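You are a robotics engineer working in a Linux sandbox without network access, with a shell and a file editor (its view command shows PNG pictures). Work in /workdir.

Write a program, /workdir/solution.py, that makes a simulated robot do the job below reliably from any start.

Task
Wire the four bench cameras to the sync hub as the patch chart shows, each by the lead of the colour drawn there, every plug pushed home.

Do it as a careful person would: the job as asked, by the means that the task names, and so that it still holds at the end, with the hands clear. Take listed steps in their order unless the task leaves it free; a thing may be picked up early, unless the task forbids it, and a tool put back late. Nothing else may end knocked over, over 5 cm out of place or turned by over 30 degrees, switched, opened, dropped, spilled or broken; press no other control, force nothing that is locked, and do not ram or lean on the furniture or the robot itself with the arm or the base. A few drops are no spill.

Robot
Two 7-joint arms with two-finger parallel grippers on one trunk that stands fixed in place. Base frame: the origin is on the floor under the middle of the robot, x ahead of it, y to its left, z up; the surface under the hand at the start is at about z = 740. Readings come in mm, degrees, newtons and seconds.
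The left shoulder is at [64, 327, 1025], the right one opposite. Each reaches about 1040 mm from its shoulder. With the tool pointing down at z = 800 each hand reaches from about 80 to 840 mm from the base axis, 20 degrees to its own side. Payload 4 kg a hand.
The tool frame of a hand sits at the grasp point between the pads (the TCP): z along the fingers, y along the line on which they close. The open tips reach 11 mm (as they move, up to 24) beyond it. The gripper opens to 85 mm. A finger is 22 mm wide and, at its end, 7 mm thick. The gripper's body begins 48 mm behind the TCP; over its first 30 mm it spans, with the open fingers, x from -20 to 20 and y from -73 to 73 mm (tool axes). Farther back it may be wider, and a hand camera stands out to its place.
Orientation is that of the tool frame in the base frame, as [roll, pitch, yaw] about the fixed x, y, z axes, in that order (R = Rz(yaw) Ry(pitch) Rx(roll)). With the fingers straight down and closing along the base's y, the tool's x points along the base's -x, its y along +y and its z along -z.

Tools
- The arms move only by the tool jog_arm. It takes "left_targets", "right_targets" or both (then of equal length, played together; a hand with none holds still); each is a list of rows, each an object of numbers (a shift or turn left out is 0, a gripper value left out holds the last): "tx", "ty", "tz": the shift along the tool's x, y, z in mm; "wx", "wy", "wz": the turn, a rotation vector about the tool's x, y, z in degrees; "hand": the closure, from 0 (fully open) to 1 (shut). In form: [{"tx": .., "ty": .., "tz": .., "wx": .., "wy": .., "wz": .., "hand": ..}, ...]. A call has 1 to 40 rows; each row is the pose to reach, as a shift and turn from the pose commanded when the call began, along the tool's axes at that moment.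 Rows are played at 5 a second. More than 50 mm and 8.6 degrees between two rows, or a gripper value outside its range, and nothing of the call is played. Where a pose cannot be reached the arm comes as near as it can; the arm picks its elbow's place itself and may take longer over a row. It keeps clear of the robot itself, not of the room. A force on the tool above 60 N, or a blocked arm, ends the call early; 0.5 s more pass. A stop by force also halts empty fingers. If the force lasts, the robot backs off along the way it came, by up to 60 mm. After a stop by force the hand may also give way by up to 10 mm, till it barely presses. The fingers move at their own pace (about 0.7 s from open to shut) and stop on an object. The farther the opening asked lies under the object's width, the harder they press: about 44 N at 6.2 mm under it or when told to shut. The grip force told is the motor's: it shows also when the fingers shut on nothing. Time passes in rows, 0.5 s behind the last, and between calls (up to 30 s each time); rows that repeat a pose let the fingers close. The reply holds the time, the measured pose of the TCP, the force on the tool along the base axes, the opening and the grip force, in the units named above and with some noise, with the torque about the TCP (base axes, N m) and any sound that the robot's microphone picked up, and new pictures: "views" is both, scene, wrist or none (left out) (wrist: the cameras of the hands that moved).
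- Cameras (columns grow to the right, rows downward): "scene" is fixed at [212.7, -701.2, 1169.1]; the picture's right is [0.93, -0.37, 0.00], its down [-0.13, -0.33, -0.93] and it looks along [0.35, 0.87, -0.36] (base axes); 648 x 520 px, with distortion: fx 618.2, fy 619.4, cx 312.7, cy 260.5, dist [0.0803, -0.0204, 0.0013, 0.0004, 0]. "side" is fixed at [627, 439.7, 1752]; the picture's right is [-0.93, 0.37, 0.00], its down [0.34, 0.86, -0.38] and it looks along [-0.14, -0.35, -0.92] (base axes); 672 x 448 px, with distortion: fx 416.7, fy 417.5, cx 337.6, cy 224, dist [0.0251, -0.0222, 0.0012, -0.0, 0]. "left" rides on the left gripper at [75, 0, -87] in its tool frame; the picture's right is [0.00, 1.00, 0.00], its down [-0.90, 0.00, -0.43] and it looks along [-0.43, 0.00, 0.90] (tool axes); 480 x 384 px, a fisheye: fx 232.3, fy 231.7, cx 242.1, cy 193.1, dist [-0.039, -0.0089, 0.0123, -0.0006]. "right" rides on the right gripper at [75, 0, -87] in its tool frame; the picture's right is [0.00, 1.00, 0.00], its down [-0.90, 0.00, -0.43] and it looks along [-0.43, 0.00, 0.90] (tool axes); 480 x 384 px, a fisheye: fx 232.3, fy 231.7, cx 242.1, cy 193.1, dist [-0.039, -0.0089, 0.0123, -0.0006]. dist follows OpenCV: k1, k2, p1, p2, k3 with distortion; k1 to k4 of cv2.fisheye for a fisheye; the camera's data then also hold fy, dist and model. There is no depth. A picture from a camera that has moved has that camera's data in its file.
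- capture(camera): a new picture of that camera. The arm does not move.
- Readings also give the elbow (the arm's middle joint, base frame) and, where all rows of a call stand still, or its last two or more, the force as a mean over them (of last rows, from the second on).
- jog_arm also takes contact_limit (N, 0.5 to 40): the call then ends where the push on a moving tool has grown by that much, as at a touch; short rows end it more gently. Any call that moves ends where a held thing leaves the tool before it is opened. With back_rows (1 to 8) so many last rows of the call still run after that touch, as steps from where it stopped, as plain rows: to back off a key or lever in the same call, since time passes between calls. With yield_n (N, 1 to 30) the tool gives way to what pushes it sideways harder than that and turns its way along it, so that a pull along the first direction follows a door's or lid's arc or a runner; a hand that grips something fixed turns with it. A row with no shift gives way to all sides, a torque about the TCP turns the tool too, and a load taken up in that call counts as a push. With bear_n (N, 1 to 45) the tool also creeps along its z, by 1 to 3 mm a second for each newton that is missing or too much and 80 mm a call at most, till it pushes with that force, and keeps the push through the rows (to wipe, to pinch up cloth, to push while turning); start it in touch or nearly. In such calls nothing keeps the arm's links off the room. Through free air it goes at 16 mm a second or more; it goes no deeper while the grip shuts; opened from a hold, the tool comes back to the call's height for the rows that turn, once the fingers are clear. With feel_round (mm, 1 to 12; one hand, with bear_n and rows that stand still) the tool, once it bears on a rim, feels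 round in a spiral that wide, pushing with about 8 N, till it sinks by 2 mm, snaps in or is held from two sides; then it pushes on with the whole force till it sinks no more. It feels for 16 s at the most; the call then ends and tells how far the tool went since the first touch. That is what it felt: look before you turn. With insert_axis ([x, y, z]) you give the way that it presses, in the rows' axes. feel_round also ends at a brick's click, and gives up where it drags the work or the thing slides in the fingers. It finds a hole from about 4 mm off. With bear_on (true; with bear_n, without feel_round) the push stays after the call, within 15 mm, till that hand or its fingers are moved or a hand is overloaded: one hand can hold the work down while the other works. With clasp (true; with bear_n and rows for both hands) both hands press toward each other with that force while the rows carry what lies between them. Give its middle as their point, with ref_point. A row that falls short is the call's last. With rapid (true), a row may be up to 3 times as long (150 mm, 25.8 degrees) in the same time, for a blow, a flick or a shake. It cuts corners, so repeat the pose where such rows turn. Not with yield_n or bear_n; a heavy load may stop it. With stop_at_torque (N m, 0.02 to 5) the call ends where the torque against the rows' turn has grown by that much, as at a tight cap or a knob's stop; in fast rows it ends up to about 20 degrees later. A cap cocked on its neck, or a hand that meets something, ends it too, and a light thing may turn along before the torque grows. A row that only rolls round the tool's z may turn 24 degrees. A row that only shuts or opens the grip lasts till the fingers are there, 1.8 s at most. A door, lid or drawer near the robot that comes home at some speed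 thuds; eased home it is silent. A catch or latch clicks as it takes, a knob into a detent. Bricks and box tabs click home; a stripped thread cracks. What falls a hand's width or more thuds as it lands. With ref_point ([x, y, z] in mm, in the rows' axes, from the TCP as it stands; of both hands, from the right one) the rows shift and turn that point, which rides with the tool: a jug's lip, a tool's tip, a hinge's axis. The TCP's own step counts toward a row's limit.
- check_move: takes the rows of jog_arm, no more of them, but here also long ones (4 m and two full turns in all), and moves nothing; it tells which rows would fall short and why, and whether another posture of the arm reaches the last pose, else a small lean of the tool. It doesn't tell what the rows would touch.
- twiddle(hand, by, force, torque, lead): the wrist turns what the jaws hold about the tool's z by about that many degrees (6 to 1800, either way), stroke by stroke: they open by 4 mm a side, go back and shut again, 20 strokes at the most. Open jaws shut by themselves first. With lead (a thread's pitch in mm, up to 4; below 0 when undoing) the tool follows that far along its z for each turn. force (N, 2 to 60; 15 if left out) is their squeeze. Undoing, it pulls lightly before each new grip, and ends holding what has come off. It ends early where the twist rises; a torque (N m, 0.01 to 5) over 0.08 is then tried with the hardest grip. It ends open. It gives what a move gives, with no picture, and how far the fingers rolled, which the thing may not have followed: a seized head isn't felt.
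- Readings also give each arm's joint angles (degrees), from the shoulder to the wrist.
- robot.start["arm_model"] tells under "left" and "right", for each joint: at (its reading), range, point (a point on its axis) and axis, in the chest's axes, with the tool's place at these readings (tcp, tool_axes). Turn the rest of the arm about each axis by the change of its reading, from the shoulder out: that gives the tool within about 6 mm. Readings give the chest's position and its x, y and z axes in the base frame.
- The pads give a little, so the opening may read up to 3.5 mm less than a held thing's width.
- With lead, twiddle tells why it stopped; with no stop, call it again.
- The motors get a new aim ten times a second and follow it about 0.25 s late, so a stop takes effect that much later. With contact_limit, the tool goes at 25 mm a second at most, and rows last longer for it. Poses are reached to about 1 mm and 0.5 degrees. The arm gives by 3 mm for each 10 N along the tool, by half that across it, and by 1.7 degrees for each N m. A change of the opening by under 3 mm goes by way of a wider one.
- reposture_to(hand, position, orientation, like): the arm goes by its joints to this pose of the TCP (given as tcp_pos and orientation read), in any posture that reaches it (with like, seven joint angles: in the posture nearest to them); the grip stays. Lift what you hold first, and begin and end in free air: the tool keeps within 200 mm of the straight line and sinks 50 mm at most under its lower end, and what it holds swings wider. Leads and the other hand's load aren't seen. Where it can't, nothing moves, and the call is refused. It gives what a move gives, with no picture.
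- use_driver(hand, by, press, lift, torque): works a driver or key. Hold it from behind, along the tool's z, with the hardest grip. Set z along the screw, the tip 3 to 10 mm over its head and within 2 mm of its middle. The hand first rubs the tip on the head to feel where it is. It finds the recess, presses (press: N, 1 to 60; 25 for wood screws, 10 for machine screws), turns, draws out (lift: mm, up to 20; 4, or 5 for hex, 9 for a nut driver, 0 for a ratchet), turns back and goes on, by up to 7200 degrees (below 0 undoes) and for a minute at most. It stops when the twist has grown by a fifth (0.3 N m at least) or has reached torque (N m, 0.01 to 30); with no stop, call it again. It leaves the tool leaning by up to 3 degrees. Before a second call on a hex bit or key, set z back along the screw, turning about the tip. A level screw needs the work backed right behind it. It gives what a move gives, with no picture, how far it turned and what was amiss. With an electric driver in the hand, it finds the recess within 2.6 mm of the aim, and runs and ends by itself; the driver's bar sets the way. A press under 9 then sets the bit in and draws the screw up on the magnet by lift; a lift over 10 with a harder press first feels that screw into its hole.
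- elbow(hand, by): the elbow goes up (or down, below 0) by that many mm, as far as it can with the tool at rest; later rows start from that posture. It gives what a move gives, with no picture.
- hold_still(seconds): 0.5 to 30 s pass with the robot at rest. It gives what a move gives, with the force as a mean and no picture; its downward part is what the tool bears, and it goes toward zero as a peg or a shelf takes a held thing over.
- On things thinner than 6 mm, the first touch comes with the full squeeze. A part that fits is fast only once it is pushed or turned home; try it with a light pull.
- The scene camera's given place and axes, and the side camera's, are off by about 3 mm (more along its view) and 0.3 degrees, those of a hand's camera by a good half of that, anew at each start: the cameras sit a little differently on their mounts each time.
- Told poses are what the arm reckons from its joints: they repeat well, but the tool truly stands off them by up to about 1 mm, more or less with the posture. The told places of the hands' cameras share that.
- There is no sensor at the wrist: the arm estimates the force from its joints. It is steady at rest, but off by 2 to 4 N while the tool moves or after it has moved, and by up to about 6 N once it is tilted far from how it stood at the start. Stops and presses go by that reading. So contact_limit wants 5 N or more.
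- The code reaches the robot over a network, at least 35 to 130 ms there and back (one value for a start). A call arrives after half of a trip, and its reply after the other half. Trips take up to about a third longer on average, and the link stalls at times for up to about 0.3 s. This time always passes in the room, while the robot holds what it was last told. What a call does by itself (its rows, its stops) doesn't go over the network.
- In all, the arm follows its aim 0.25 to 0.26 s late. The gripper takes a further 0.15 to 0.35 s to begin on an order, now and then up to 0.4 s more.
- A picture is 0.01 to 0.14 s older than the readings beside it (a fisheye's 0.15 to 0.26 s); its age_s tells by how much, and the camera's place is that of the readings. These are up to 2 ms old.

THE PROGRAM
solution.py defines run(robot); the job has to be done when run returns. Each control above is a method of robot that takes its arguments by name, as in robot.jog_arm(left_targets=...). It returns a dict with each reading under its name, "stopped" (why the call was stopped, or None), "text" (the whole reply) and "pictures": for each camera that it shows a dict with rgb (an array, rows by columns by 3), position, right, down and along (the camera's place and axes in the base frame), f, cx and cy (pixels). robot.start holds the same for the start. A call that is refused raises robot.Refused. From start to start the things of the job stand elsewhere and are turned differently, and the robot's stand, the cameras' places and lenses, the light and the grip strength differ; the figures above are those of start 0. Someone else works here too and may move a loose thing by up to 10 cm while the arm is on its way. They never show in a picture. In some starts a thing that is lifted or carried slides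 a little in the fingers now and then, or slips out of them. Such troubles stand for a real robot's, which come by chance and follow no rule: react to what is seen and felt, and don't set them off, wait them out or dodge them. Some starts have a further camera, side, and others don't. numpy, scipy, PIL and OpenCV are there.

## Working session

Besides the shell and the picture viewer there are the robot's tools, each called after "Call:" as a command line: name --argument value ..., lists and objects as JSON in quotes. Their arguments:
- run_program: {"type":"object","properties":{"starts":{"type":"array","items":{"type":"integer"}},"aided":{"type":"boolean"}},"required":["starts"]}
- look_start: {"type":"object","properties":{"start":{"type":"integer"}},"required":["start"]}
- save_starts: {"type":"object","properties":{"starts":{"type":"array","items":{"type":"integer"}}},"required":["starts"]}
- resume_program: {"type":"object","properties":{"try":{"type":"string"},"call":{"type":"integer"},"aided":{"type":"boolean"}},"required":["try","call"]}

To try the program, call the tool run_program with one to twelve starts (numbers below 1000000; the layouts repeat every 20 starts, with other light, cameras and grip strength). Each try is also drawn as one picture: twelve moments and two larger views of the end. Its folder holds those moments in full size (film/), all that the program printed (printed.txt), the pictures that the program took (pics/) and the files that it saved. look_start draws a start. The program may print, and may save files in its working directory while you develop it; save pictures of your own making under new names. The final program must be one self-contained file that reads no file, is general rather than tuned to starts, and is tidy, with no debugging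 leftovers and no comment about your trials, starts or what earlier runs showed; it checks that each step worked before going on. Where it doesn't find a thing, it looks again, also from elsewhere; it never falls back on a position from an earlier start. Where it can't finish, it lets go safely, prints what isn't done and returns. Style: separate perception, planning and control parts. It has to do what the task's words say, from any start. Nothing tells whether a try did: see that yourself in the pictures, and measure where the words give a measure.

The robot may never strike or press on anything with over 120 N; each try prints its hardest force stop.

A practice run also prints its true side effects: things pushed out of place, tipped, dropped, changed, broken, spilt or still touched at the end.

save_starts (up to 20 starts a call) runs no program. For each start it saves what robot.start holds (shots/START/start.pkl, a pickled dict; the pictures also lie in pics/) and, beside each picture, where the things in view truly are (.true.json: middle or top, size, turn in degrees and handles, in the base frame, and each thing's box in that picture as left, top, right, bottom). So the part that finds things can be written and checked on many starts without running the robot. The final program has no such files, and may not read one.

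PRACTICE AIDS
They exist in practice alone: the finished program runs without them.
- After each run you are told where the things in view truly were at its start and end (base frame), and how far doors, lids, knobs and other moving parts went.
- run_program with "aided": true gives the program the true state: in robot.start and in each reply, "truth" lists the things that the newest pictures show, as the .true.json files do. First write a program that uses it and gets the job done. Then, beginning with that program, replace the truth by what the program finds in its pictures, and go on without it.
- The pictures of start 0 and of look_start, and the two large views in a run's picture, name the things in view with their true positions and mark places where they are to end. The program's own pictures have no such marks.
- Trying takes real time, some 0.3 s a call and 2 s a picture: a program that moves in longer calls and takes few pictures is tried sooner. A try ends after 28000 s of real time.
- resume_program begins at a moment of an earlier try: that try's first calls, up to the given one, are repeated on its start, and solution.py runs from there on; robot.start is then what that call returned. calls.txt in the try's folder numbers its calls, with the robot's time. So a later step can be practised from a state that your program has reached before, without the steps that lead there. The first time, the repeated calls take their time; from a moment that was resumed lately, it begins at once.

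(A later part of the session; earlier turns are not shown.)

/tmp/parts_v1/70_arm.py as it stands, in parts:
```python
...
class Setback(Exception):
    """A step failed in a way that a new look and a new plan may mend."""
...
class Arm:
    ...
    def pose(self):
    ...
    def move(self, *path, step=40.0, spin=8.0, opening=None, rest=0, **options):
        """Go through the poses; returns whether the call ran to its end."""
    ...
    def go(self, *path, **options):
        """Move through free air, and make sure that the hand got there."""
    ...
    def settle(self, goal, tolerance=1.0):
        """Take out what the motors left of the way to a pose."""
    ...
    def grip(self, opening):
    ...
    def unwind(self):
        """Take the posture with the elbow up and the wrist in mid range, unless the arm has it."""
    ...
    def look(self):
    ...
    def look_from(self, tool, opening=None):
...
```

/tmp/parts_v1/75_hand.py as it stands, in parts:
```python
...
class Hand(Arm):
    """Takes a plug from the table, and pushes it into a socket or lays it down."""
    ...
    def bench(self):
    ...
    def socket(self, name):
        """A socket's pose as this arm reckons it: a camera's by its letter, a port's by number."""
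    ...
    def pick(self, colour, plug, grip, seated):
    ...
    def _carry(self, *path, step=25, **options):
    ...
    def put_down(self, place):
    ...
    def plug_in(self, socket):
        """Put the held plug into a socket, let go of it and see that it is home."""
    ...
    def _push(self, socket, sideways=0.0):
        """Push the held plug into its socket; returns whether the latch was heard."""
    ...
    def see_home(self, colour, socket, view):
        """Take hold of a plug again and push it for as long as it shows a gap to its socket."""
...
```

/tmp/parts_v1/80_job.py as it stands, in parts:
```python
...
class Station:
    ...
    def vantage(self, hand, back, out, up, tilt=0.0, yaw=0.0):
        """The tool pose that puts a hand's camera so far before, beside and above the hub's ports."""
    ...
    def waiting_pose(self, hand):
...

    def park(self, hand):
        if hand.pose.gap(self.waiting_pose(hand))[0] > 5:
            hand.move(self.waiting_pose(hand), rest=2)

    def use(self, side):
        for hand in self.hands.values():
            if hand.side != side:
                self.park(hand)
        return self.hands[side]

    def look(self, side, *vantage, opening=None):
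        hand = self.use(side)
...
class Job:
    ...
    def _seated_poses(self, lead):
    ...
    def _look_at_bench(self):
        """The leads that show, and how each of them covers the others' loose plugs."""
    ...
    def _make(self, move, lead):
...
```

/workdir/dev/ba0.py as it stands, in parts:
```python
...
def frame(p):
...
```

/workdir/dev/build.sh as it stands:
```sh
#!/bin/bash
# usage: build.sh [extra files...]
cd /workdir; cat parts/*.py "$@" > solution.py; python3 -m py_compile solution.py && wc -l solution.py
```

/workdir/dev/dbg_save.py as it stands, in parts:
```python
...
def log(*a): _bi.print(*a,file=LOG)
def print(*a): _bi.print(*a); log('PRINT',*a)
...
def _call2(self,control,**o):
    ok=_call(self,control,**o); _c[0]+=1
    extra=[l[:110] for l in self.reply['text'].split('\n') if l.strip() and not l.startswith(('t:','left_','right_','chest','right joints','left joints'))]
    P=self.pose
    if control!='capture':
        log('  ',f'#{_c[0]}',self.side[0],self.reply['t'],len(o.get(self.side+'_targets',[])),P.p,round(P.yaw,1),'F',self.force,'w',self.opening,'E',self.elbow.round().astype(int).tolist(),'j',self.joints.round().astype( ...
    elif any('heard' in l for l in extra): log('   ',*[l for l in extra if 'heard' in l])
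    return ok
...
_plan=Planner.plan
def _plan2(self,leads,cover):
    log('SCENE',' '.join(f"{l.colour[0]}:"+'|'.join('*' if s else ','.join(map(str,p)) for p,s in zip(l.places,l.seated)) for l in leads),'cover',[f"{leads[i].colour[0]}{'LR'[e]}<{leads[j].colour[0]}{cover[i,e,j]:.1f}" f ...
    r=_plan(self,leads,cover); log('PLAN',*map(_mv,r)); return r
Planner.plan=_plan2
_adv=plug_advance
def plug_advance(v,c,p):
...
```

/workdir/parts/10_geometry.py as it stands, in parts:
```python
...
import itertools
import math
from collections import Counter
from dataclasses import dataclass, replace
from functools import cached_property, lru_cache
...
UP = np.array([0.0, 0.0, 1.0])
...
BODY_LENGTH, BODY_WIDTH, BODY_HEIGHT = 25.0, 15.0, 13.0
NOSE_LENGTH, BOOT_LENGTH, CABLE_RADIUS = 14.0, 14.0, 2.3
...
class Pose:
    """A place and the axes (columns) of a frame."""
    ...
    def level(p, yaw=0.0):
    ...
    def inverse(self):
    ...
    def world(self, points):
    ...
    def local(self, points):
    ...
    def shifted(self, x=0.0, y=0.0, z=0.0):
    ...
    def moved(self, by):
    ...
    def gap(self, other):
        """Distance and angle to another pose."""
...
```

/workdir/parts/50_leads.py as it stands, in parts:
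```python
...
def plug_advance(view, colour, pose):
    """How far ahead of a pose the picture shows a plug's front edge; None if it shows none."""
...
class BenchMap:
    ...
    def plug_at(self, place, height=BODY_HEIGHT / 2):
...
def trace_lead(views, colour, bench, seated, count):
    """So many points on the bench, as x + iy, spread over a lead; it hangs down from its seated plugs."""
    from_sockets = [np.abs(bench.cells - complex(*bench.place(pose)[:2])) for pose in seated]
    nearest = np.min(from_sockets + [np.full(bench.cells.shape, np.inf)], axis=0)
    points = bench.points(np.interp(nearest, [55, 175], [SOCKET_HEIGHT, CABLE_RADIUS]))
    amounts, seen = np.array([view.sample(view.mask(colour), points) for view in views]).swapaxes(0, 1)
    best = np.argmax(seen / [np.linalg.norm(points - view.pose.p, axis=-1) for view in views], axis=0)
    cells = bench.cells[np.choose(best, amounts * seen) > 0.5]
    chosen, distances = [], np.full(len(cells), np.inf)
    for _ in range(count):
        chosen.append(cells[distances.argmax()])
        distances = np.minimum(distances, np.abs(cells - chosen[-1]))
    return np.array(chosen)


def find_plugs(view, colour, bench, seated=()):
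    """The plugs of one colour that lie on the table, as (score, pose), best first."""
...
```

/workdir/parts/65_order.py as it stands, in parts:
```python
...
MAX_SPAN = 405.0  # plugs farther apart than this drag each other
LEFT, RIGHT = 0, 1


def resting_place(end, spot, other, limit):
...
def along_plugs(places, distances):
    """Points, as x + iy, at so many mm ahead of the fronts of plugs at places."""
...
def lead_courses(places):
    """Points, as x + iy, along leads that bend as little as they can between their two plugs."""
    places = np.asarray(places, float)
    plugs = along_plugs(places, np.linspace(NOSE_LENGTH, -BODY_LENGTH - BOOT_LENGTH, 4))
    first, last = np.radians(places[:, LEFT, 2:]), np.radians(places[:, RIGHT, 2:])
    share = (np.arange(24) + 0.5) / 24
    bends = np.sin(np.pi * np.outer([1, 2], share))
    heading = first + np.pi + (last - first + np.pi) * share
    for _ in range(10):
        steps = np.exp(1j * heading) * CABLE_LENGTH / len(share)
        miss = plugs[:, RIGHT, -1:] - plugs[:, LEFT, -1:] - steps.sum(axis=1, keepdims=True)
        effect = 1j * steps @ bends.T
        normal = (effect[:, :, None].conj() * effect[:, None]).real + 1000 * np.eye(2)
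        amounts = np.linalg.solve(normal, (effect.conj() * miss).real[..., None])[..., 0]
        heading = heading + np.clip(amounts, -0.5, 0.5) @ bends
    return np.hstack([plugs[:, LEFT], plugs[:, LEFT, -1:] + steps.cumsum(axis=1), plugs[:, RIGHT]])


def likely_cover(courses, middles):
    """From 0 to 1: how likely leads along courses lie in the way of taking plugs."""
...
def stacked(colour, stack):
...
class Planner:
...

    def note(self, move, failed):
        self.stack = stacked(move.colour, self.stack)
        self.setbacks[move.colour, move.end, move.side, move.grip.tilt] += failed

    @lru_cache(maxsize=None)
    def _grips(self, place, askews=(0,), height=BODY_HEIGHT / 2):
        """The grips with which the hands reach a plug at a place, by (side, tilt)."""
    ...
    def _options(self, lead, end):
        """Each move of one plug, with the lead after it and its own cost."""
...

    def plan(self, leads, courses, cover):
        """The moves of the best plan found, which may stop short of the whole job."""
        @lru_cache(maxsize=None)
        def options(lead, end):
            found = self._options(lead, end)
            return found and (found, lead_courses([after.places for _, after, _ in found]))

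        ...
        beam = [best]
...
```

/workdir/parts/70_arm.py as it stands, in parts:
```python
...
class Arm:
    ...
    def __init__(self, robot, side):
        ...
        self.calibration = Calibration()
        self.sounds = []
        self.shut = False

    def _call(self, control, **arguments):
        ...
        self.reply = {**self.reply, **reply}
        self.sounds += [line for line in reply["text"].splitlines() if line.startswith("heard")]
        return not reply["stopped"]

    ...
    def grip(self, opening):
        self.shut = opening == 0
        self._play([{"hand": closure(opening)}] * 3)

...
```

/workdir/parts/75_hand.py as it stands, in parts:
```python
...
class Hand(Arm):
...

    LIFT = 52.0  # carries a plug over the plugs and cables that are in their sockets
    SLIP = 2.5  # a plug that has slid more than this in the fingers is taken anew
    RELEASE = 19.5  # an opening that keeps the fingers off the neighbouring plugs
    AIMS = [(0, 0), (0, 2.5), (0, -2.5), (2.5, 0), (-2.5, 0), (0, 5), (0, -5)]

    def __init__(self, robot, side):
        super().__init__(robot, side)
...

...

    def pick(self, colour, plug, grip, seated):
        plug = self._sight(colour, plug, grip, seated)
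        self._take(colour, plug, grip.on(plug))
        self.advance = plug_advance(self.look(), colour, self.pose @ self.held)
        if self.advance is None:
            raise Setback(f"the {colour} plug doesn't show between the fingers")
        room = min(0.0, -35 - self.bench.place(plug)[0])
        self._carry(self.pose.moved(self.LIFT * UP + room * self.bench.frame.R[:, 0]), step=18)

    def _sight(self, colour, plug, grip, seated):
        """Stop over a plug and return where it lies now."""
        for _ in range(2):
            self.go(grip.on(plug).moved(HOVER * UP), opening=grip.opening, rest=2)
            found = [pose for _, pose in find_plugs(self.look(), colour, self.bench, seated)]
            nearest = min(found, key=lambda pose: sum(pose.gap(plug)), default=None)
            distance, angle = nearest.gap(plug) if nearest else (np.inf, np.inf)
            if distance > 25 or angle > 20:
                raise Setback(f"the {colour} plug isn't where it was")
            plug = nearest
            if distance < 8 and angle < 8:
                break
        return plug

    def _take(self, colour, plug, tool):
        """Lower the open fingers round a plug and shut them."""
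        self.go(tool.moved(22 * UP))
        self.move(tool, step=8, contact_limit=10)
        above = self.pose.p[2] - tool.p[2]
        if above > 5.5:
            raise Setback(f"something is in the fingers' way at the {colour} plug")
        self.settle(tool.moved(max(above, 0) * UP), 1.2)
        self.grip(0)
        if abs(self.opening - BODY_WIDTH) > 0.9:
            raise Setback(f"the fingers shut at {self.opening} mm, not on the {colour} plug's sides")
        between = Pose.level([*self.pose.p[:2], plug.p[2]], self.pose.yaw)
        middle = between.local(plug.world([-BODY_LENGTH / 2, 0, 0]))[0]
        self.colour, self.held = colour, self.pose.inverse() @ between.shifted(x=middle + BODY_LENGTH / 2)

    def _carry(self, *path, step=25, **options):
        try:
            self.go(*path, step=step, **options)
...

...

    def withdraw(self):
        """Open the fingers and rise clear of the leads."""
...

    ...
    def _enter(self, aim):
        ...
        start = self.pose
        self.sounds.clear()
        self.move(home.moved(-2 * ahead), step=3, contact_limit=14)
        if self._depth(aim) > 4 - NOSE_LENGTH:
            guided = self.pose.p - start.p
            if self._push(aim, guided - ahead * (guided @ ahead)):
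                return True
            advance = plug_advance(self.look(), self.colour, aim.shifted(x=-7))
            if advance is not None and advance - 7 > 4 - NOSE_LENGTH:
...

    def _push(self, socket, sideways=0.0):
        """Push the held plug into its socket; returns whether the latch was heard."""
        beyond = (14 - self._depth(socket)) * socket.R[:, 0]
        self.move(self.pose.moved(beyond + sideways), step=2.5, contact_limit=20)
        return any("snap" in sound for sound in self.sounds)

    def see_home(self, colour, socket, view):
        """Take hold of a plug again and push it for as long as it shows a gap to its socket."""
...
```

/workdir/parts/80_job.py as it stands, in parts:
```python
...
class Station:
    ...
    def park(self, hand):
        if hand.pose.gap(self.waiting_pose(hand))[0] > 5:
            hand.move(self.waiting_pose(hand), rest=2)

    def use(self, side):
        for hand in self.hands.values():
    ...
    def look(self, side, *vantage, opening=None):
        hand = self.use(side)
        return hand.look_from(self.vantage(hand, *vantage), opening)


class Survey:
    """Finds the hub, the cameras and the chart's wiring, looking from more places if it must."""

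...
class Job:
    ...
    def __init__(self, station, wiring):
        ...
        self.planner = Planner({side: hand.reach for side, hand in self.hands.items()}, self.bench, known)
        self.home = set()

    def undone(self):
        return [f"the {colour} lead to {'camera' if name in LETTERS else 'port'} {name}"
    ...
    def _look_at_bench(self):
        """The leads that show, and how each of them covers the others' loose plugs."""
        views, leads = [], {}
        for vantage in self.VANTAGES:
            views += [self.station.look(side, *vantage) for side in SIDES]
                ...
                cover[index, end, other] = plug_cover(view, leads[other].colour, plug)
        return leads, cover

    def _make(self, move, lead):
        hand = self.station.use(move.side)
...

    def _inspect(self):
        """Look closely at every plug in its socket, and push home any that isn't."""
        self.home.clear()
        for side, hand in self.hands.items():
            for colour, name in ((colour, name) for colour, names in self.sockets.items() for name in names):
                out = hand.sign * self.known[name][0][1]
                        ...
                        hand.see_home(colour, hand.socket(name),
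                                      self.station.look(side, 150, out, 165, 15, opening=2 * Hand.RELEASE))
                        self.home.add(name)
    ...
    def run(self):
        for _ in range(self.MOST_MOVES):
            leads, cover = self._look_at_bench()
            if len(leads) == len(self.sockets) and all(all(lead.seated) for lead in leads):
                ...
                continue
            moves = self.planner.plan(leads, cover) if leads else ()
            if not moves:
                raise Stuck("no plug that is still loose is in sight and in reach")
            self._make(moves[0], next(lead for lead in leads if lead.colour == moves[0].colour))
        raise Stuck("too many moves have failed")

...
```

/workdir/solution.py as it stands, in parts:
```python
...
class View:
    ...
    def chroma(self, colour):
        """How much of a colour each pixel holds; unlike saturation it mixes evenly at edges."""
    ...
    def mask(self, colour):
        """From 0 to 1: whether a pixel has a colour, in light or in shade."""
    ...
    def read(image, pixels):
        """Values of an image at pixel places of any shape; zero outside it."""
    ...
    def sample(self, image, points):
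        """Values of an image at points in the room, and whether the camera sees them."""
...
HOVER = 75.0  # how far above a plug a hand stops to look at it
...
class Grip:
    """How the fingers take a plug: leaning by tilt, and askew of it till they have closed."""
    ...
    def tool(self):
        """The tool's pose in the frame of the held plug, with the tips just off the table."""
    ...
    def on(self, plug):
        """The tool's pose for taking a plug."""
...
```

View /workdir/view/a.png

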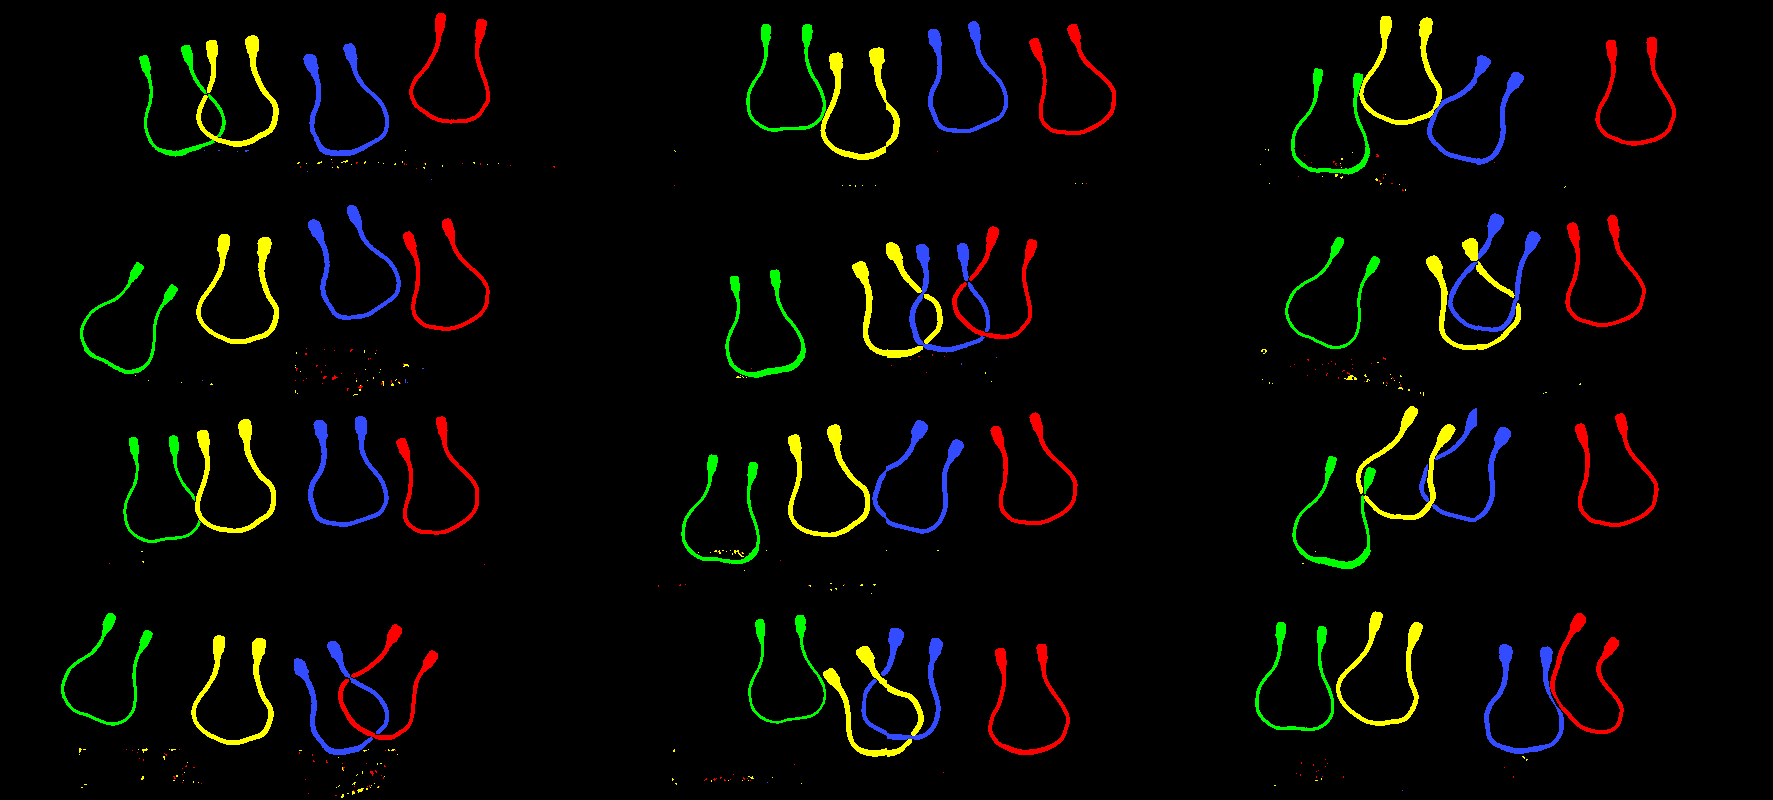

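```bash
cd /workdir && cat > dev/ed.py <<'E'
def sub(p,*pairs):
    p='/workdir/'+p; s=open(p).read()
    for a,b in pairs:
        assert s.count(a)==1,(p,a,s.count(a))
        s=s.replace(a,b)
    open(p,'w').write(s)
def between(p,a,b,new):
    p='/workdir/'+p; s=open(p).read()
    assert s.count(a)==1,(p,a,s.count(a))
    i=s.index(a); j=s.index(b,i) if b else len(s)
    open(p,'w').write(s[:i]+new+s[j:])
E
cd dev && python3 - <<'E'
from ed import *
between('parts/50_leads.py','    amounts, seen = np.array([view.sample(view.mask(colour), points)','    chosen, distances','''    amounts, seen = np.array([view.sample(view.chroma(colour), points) for view in views]).swapaxes(0, 1)
    best = np.argmax(seen / [np.linalg.norm(points - view.pose.p, axis=-1) for view in views], axis=0)
    amount = np.choose(best, amounts * seen).astype(np.float32)
    pieces, _ = ndimage.label(ndimage.white_tophat(amount, 25) > 0.08, np.ones((3, 3)))
    cells = bench.cells[(pieces > 0) & (np.bincount(pieces.ravel())[pieces] > 30)]
''')
sub('parts/65_order.py',('''    def plan(self, leads, courses, cover):''','''    def refuge(self, move, lead, other_courses):
        """A clear spot where the hand that makes a move can lay the plug down if that move fails."""
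        place = lead.places[move.end]
        spots = [place] + [option.spot for option, _, _ in self._options(lead, move.end)
                           if option.spot and (move.side, move.grip.tilt) in self._grips(option.spot)]
        middles = along_plugs(spots, -BODY_LENGTH / 2)
        costs = (self.COVER_COST * likely_cover(other_courses, middles[:, None]).max(axis=1, initial=0)
                 + np.abs(middles - middles[0])[:, 0] / 150)
        return spots[costs.argmin()]

    def plan(self, leads, courses, cover):'''),
("LEFT, RIGHT = 0, 1\n","LEFT, RIGHT = 0, 1\nCOURSE_POINTS = 32\n"),
("share = (np.arange(24) + 0.5) / 24","share = (np.arange(COURSE_POINTS - 8) + 0.5) / (COURSE_POINTS - 8)"))

sub('parts/70_arm.py',
("        self.sounds = []\n","        self.heard = Counter()\n"),
('''        self.sounds += [line for line in reply["text"].splitlines() if line.startswith("heard")]
''','''        for sounds in re.findall(r"^heard(.*)", reply["text"], re.MULTILINE):
            self.heard.update(re.findall(r"\\w+", sounds))
'''),
("        self.shut = opening == 0\n","        self.shut = opening < BODY_HEIGHT\n"))
sub('parts/10_geometry.py',("import math\n","import math\nimport re\n"))

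between('parts/75_hand.py','    def pick(','    def _carry','''    def pick(self, colour, plug, grip, seated):
        for attempt in range(3):
            plug, view = self._sight(colour, plug, grip, seated)
            across = leads_across(view, colour, plug, 5)
            if len(across) < 2 or attempt == 2:
                break
            plug = self._draw_out(plug, grip, across)
        crowded = len(leads_across(view, colour, plug, 17)) > 2 and not grip.askew
        self._take(colour, plug, grip.on(plug), self.NARROW if crowded else None)
        self.advance = plug_advance(self.look(), colour, self.pose @ self.held)
        if self.advance is None:
            raise Setback(f"the {colour} plug doesn't show between the fingers")
        room = min(0.0, -35 - self.bench.place(plug)[0])
        self._carry(self.pose.moved(self.LIFT * UP + room * self.bench.frame.R[:, 0]), step=18)

    def _sight(self, colour, plug, grip, seated):
        """Stop over a plug; returns where it lies now, and the picture."""
        for _ in range(2):
            self.go(grip.on(plug).moved(HOVER * UP), opening=grip.opening, rest=2)
            view = self.look()
            found = [pose for _, pose in find_plugs(view, colour, self.bench, seated)]
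            nearest = min(found, key=lambda pose: sum(pose.gap(plug)), default=None)
            distance, angle = nearest.gap(plug) if nearest else (np.inf, np.inf)
            if distance > 35 or angle > 25:
                raise Setback(f"the {colour} plug isn't where it was")
            plug = nearest
            if distance < 8 and angle < 8:
                break
        return plug, view

    def _draw_out(self, plug, grip, across):
        """Slide a plug from under a lead that lies across it, held by the end that is free."""
        if across.mean() > -BODY_LENGTH / 2:
            hold, way = np.clip(across.min() - 3, -18, 0), across.min() - NOSE_LENGTH - 20
        else:
            hold, way = np.clip(across.max() + 31, 0, 20), across.max() + BODY_LENGTH + 30
        self._close_at(grip.on(plug.shifted(x=hold)), self.NARROW)
        start = self.pose
        self.move(start.moved(2 * UP + way * plug.R[:, 0]), step=5, contact_limit=8)
        plug = plug.moved((self.pose.p - start.p) * [1, 1, 0])
        self.withdraw()
        return plug

    def _close_at(self, tool, opening):
        """Lower the open fingers to a pose and shut them; a cable may keep them a little higher."""
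        self.go(tool.moved(22 * UP), opening=opening, rest=2 * bool(opening))
        self.settle(tool.moved(22 * UP), 1.5)
        self.move(tool, step=8, contact_limit=10)
        above = self.pose.p[2] - tool.p[2]
        if above > 5.5:
            raise Setback(f"something is in the way of the {self.side} hand's fingers")
        self.settle(tool.moved(max(above, 0) * UP), 1.2)
        self.grip(self.SQUEEZE)

    def _take(self, colour, plug, tool, opening=None):
        """Close on a plug's sides and note how it sits in the hand."""
        self._close_at(tool, opening)
        if abs(self.opening - BODY_WIDTH) > 0.9:
            raise Setback(f"the fingers shut at {self.opening} mm, not on the {colour} plug's sides")
        between = Pose.level([*self.pose.p[:2], plug.p[2]], self.pose.yaw)
        middle = between.local(plug.world([-BODY_LENGTH / 2, 0, 0]))[0]
        self.colour, self.held = colour, self.pose.inverse() @ between.shifted(x=middle + BODY_LENGTH / 2)

''')
sub('parts/75_hand.py',
("    LIFT = 52.0 ","    LIFT = 65.0 "),
("    RELEASE = 19.5  # an opening that keeps the fingers off the neighbouring plugs\n","""    RELEASE = 19.5  # an opening that keeps the fingers off the neighbouring plugs
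    NARROW = 18.5  # an opening that lets no other cable in beside the plug
    SQUEEZE = 7.0  # the opening asked for to hold a plug with the full force
"""),
("        self.sounds.clear()\n","        snaps = self.heard[\"snap\"]\n"),
("""            if self._push(aim, guided - ahead * (guided @ ahead)):
""","""            self._push(aim, guided - ahead * (guided @ ahead))
            if self.heard["snap"] > snaps:
"""),
('''        """Push the held plug into its socket; returns whether the latch was heard."""
''',''),
('''        return any("snap" in sound for sound in self.sounds)
''',''))
between('parts/75_hand.py','    def see_home(',None,'''    def see_home(self, colour, socket, view, doubted=False):
        """Take hold of a plug again and push it if it is in doubt or shows a gap to its socket."""
        for most_gap in (-np.inf if doubted else 1.7, 2.6, 3.2):
            advance = plug_advance(view, colour, socket.shifted(x=-4))
            if advance is not None and 4 - advance < most_gap:
                return
            if advance is None or most_gap > 3:
                raise Setback(f"the {colour} plug isn't home")
            plug = socket.shifted(x=advance - 4)
            self.go(Grip().on(plug).moved(70 * UP), opening=self.RELEASE + 2)
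            self._take(colour, plug, Grip().on(plug))
            self._push(socket)
            self.withdraw()
            view = self.look()

''')
sub('parts/80_job.py',
('''            hand.move(self.waiting_pose(hand), rest=2)
''','''            hand.move(self.waiting_pose(hand), rest=2)
            hand.unwind()
'''),
('''        hand = self.use(side)
        return hand.look_from(self.vantage(hand, *vantage), opening)
''','''        hand = self.use(side)
        return hand.look_from(self.vantage(hand, *vantage), opening)

    def heard(self, sound):
        return sum(hand.heard[sound] for hand in self.hands.values())
'''),
('''"""The leads that show, and how each of them covers the others' loose plugs."""
        views, leads = [], {}
''','''"""The leads that show, their courses, and how each covers the others' loose plugs."""
        views, leads = [], {}
        self.station.use(None)
'''),
('''        return leads, cover
''','''        courses = [trace_lead(views, lead.colour, self.bench, self._seated_poses(lead), COURSE_POINTS) for lead in leads]
        return leads, np.array(courses), cover
'''),
("            leads, cover = self._look_at_bench()","            leads, courses, cover = self._look_at_bench()"),
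("self.planner.plan(leads, cover)","self.planner.plan(leads, courses, cover)"),
('''            self._make(moves[0], next(lead for lead in leads if lead.colour == moves[0].colour))
''','''            index = [lead.colour for lead in leads].index(moves[0].colour)
            self._make(moves[0], leads[index], np.delete(courses, index, axis=0))
'''),
('''        self.home.clear()
        for side''','''        self.home.clear()
        doubted, self.pops = self.station.heard("pop") > self.pops, self.station.heard("pop")
        for side'''),
("opening=2 * Hand.RELEASE))","opening=2 * Hand.RELEASE), doubted)"),
("        self.home = set()\n","        self.home = set()\n        self.pops = 0  # how often a plug had been heard to come out before the last inspection\n"))
between('parts/80_job.py','    def _make(','    def _inspect','''    def _make(self, move, lead, other_courses):
        hand = self.station.use(move.side)
        try:
            hand.pick(lead.colour, self.bench.plug_at(lead.places[move.end]), move.grip, self._seated_poses(lead))
            self.planner.note_moved(lead.colour)
            if move.socket:
                hand.plug_in(hand.socket(move.socket))
                self.home.add(move.socket)
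            else:
                hand.put_down(move.spot)
        except Setback as setback:
            print(f"Setback: {setback}.")
            self.planner.note_setback(move)
            hand.let_go(self.planner.refuge(move, lead, other_courses))

''')
sub('parts/75_hand.py',('''    def withdraw(self):''','''    def let_go(self, place):
        """Lay down what the hand still holds, and take it clear."""
        try:
            if self.held:
                self.put_down(place)
        except Setback as setback:
            print(f"Setback: {setback}.")
        self.withdraw()

    def withdraw(self):'''))
sub('parts/65_order.py',('''    def note(self, move, failed):
        self.stack = stacked(move.colour, self.stack)
        self.setbacks[move.colour, move.end, move.side, move.grip.tilt] += failed
''','''    def note_moved(self, colour):
        self.stack = stacked(colour, self.stack)

    def note_setback(self, move):
        self.setbacks[move.colour, move.end, move.side, move.grip.tilt] += 1
'''))
sub('dev/dbg_save.py',("def _plan2(self,leads,cover):","def _plan2(self,leads,courses,cover):"),("r=_plan(self,leads,cover); log('PLAN',*map(_mv,r))","r=_plan(self,leads,courses,cover); log('PLAN',*map(_mv,r),round(self.best.cost,1))"),
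("not l.startswith(('t:',","not l.startswith(('stops so far','t:',"),
("_adv=plug_advance","""_la=leads_across
def leads_across(v,c,p,h):
    r=_la(v,c,p,h)
    if len(r): log('   across',c,h,len(r),r.min(),r.max())
    return r
_adv=plug_advance"""))
E
python3 t22.py; cd .. ; dev/build.sh dev/dbg_save.py; python3 -m pyflakes solution.py 2>/dev/null | head
```

```text
0.2015995979309082
1709 solution.py
```

View /workdir/view/a.png

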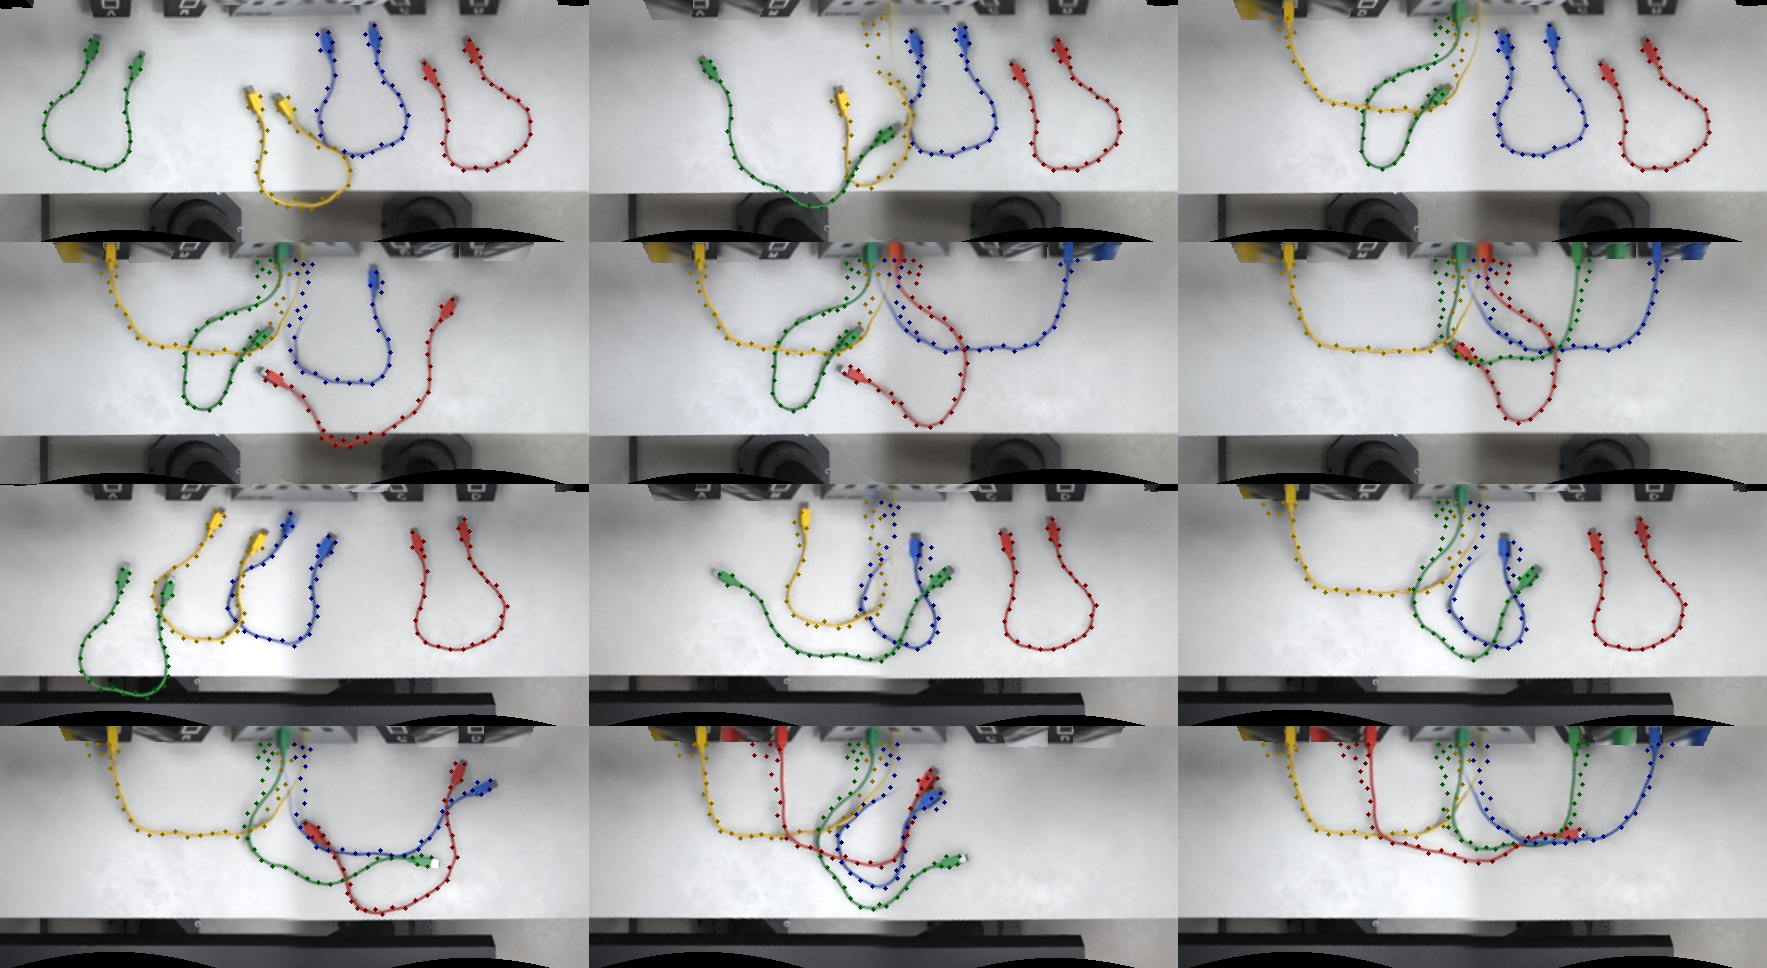

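```bash
cd /workdir/dev && python3 - <<'E'
from ed import *
sub('parts/80_job.py',("        self.station.use(None)\n","        self.station.park(*self.hands.values())\n"),
('''    def park(self, hand):
        if hand.pose.gap(self.waiting_pose(hand))[0] > 5:
            hand.move(self.waiting_pose(hand), rest=2)
            hand.unwind()

    def use(self, side):
        for hand in self.hands.values():
            if hand.side != side:
                self.park(hand)
        return self.hands[side]
''','''    def park(self, *hands):
        for hand in hands:
            if hand.pose.gap(self.waiting_pose(hand))[0] > 5:
                hand.move(self.waiting_pose(hand), rest=2)
                hand.unwind()

    def use(self, side):
        self.park(*(hand for hand in self.hands.values() if hand.side != side))
        return self.hands[side]
'''))
open('dbg_save.py','a').write("Job.MOST_MOVES=24\n")
E
cd ..; dev/build.sh dev/dbg_save.py
```

```text
1709 solution.py
```

Call:
run_program --starts '[1,2,3,4,5,16]' --aided true

```text
start 1: the program ran to its end; ended at 527 s after 366 calls; force stops 0; side effects: none; picture: runs/011_start1/film.png
truly, at the start (base frame, mm): yellow patch lead middle [377.0, 61.0, 744.0]; yellow plug middle [476.0, 146.0, 746.0], turned -67.0 degrees; yellow plug middle [505.0, 73.0, 747.0], turned -70.0 degrees; red patch lead middle [374.0, -117.0, 744.0]; red plug middle [505.0, -123.0, 746.0], turned -110.0 degrees; red plug middle [474.0, -197.0, 746.0], turned -112.0 degrees; green patch lead middle [377.0, 412.0, 743.0]; green plug middle [500.0, 453.0, 746.0], turned -90.0 degrees; green plug middle [500.0, 373.0, 746.0], turned -90.0 degrees; blue patch lead middle [378.0, -4.0, 745.0]; blue plug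 middle [513.0, 15.0, 746.0], turned -99.0 degrees; blue plug middle [486.0, -68.0, 747.0], turned -102.0 degrees; patch chart middle [827.0, 162.0, 918.0], turned -86.0 degrees
truly, at the end (base frame, mm): yellow patch lead middle [441.0, 231.0, 757.0]; yellow plug middle [547.0, 390.0, 781.0], turned -90.0 degrees; yellow plug middle [547.0, 97.0, 782.0], turned -90.0 degrees; red patch lead middle [346.0, -153.0, 744.0]; red plug middle [469.0, -157.0, 746.0], turned -116.0 degrees; red plug middle [440.0, -266.0, 746.0], turned -125.0 degrees; green patch lead middle [366.0, 356.0, 743.0]; green plug middle [501.0, 450.0, 746.0], turned -71.0 degrees; green plug middle [478.0, 271.0, 746.0], turned -101.0 degrees; blue patch lead middle [378.0, 25.0, 746.0]; blue plug middle [519.0, 88.0, 747.0], turned -99.0 degrees; blue plug middle [458.0, -130.0, 747.0], turned -131.0 degrees
Setback: something is in the way of the right hand's fingers.
Setback: something is in the way of the right hand's fingers.
Giving up: too many moves have failed.
Not done: the red lead to camera B, the red lead to port 5, the green lead to port 2, the green lead to camera C, the blue lead to port 4, the blue lead to camera D.

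start 2: the program ran to its end; ended at 380 s after 277 calls; force stops 0; side effects: none; picture: runs/011_start2/film.png
truly, at the start (base frame, mm): yellow patch lead middle [430.0, 35.0, 743.0]; yellow plug middle [528.0, 103.0, 746.0], turned -62.0 degrees; yellow plug middle [566.0, 32.0, 746.0], turned -62.0 degrees; red patch lead middle [319.0, -311.0, 741.0]; red plug middle [427.0, -240.0, 746.0], turned -75.0 degrees; red plug middle [448.0, -317.0, 746.0], turned -75.0 degrees; green patch lead middle [343.0, 305.0, 742.0]; green plug middle [473.0, 310.0, 746.0], turned -106.0 degrees; green plug middle [451.0, 233.0, 746.0], turned -106.0 degrees; blue patch lead middle [364.0, -89.0, 743.0]; blue plug middle [488.0, -52.0, 746.0], turned -91.0 degrees; blue plug middle [486.0, -132.0, 746.0], turned -91.0 degrees
truly, at the end (base frame, mm): yellow patch lead middle [487.0, 143.0, 758.0]; yellow plug middle [597.0, 290.0, 782.0], turned -90.0 degrees; yellow plug middle [596.0, -3.0, 782.0], turned -90.0 degrees; red patch lead middle [482.0, 56.0, 757.0]; red plug middle [597.0, 170.0, 782.0], turned -90.0 degrees; red plug middle [596.0, -71.0, 782.0], turned -90.0 degrees; green patch lead middle [481.0, -89.0, 759.0]; green plug middle [596.0, 30.0, 782.0], turned -90.0 degrees; green plug middle [596.0, -210.0, 782.0], turned -90.0 degrees; blue patch lead middle [490.0, -184.0, 757.0]; blue plug middle [596.0, -38.0, 782.0], turned -90.0 degrees; blue plug middle [596.0, -330.0, 782.0], turned -90.0 degrees
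All four cameras are wired as the chart shows.

start 3: the program ran to its end; ended at 387 s after 270 calls; force stops 0; side effects: none; picture: runs/011_start3/film.png
truly, at the start (base frame, mm): yellow patch lead middle [355.0, -39.0, 744.0]; yellow plug middle [455.0, 44.0, 746.0], turned -68.0 degrees; yellow plug middle [484.0, -32.0, 746.0], turned -69.0 degrees; red patch lead middle [313.0, -324.0, 743.0]; red plug middle [425.0, -259.0, 746.0], turned -78.0 degrees; red plug middle [441.0, -337.0, 746.0], turned -78.0 degrees; green patch lead middle [375.0, 374.0, 743.0]; green plug middle [499.0, 337.0, 746.0], turned -124.0 degrees; green plug middle [454.0, 271.0, 746.0], turned -124.0 degrees; blue patch lead middle [374.0, -176.0, 743.0]; blue plug middle [483.0, -108.0, 746.0], turned -77.0 degrees; blue plug middle [503.0, -185.0, 746.0], turned -76.0 degrees; patch chart middle [829.0, 27.0, 918.0], turned -96.0 degrees
truly, at the end (base frame, mm): yellow patch lead middle [439.0, 142.0, 757.0]; yellow plug middle [547.0, 290.0, 782.0], turned -90.0 degrees; yellow plug middle [546.0, -3.0, 782.0], turned -90.0 degrees; red patch lead middle [432.0, 46.0, 758.0]; red plug middle [546.0, 170.0, 782.0], turned -90.0 degrees; red plug middle [546.0, -71.0, 782.0], turned -90.0 degrees; green patch lead middle [434.0, -98.0, 760.0]; green plug middle [546.0, 30.0, 782.0], turned -90.0 degrees; green plug middle [546.0, -210.0, 782.0], turned -90.0 degrees; blue patch lead middle [437.0, -177.0, 759.0]; blue plug middle [546.0, -38.0, 782.0], turned -90.0 degrees; blue plug middle [546.0, -330.0, 782.0], turned -90.0 degrees
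All four cameras are wired as the chart shows.

start 4: the program ran to its end; ended at 422 s after 295 calls; force stops 0; side effects: none; picture: runs/011_start4/film.png
truly, at the start (base frame, mm): yellow patch lead middle [292.0, 196.0, 744.0]; yellow plug middle [410.0, 249.0, 746.0], turned -84.0 degrees; yellow plug middle [419.0, 169.0, 746.0], turned -84.0 degrees; red patch lead middle [332.0, -233.0, 743.0]; red plug middle [459.0, -211.0, 746.0], turned -98.0 degrees; red plug middle [448.0, -290.0, 746.0], turned -98.0 degrees; green patch lead middle [273.0, 305.0, 744.0]; green plug middle [381.0, 380.0, 746.0], turned -76.0 degrees; green plug middle [401.0, 297.0, 747.0], turned -73.0 degrees; blue patch lead middle [271.0, -26.0, 743.0]; blue plug middle [380.0, 43.0, 746.0], turned -75.0 degrees; blue plug middle [400.0, -34.0, 746.0], turned -75.0 degrees; patch chart middle [763.0, -2.0, 918.0], turned -75.0 degrees
truly, at the end (base frame, mm): yellow patch lead middle [390.0, 242.0, 757.0]; yellow plug middle [496.0, 390.0, 782.0], turned -89.0 degrees; yellow plug middle [497.0, 97.0, 782.0], turned -90.0 degrees; red patch lead middle [375.0, -141.0, 745.0]; red plug middle [349.0, 77.0, 747.0], turned -14.0 degrees; red plug middle [525.0, -311.0, 746.0], turned -146.0 degrees; green patch lead middle [381.0, 16.0, 757.0]; green plug middle [496.0, 131.0, 781.0], turned -90.0 degrees; green plug middle [497.0, -110.0, 782.0], turned -90.0 degrees; blue patch lead middle [389.0, -87.0, 757.0]; blue plug middle [496.0, 62.0, 782.0], turned -89.0 degrees; blue plug middle [496.0, -230.0, 782.0], turned -90.0 degrees; patch chart middle [763.0, -2.0, 918.0], turned -75.0 degrees
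Setback: the fingers shut at 5.9 mm, not on the green plug's sides.
Giving up: no plug that is still loose is in sight and in reach.
Not done: the red lead to camera B, the red lead to port 5.

start 5: the program ran to its end; ended at 336 s after 222 calls; force stops 0; side effects: none; picture: runs/011_start5/film.png
truly, at the start (base frame, mm): yellow patch lead middle [320.0, -71.0, 743.0]; yellow plug middle [418.0, 14.0, 746.0], turned -67.0 degrees; yellow plug middle [449.0, -60.0, 746.0], turned -67.0 degrees; red patch lead middle [271.0, -323.0, 743.0]; red plug middle [400.0, -323.0, 746.0], turned -106.0 degrees; red plug middle [376.0, -399.0, 746.0], turned -109.0 degrees; green patch lead middle [319.0, 221.0, 743.0]; green plug middle [434.0, 282.0, 746.0], turned -80.0 degrees; green plug middle [448.0, 203.0, 746.0], turned -80.0 degrees; blue patch lead middle [306.0, -166.0, 744.0]; blue plug middle [409.0, -111.0, 747.0], turned -86.0 degrees; blue plug middle [449.0, -198.0, 746.0], turned -89.0 degrees; patch chart middle [747.0, -43.0, 918.0], turned -88.0 degrees
truly, at the end (base frame, mm): yellow patch lead middle [390.0, 99.0, 757.0]; yellow plug middle [496.0, 240.0, 782.0], turned -90.0 degrees; yellow plug middle [497.0, -53.0, 782.0], turned -90.0 degrees; red patch lead middle [381.0, -3.0, 758.0]; red plug middle [496.0, 120.0, 782.0], turned -90.0 degrees; red plug middle [496.0, -121.0, 782.0], turned -90.0 degrees; green patch lead middle [341.0, 140.0, 748.0]; green plug middle [516.0, 288.0, 746.0], turned -37.0 degrees; green plug middle [294.0, -57.0, 752.0], turned -155.0 degrees; blue patch lead middle [390.0, -233.0, 757.0]; blue plug middle [497.0, -87.0, 782.0], turned -90.0 degrees; blue plug middle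 [497.0, -380.0, 782.0], turned -90.0 degrees
Giving up: no plug that is still loose is in sight and in reach.
Not done: the green lead to port 2, the green lead to camera C.

start 16: the program ran to its end; ended at 501 s after 355 calls; force stops 0; side effects: none; picture: runs/011_start16/film.png
truly, at the start (base frame, mm): yellow patch lead middle [345.0, 40.0, 744.0]; yellow plug middle [472.0, 19.0, 746.0], turned -117.0 degrees; yellow plug middle [437.0, -53.0, 747.0], turned -121.0 degrees; red patch lead middle [328.0, -401.0, 743.0]; red plug middle [437.0, -332.0, 746.0], turned -76.0 degrees; red plug middle [457.0, -410.0, 746.0], turned -76.0 degrees; green patch lead middle [249.0, 168.0, 743.0]; green plug middle [378.0, 172.0, 746.0], turned -106.0 degrees; green plug middle [356.0, 97.0, 747.0], turned -106.0 degrees; blue patch lead middle [341.0, -87.0, 743.0]; blue plug middle [469.0, -109.0, 746.0], turned -118.0 degrees; blue plug middle [431.0, -180.0, 746.0], turned -118.0 degrees; patch chart middle [776.0, -172.0, 918.0], turned -79.0 degrees
truly, at the end (base frame, mm): yellow patch lead middle [389.0, 44.0, 760.0]; yellow plug middle [497.0, 190.0, 782.0], turned -90.0 degrees; yellow plug middle [496.0, -103.0, 782.0], turned -90.0 degrees; red patch lead middle [381.0, -55.0, 757.0]; red plug middle [496.0, 70.0, 781.0], turned -90.0 degrees; red plug middle [496.0, -171.0, 782.0], turned -90.0 degrees; green patch lead middle [381.0, -188.0, 759.0]; green plug middle [497.0, -69.0, 782.0], turned -90.0 degrees; green plug middle [497.0, -310.0, 782.0], turned -90.0 degrees; blue patch lead middle [390.0, -283.0, 757.0]; blue plug middle [497.0, -137.0, 782.0], turned -90.0 degrees; blue plug middle [496.0,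 -430.0, 782.0], turned -90.0 degrees
Setback: the left hand fell short of its goal.
All four cameras are wired as the chart shows.
```

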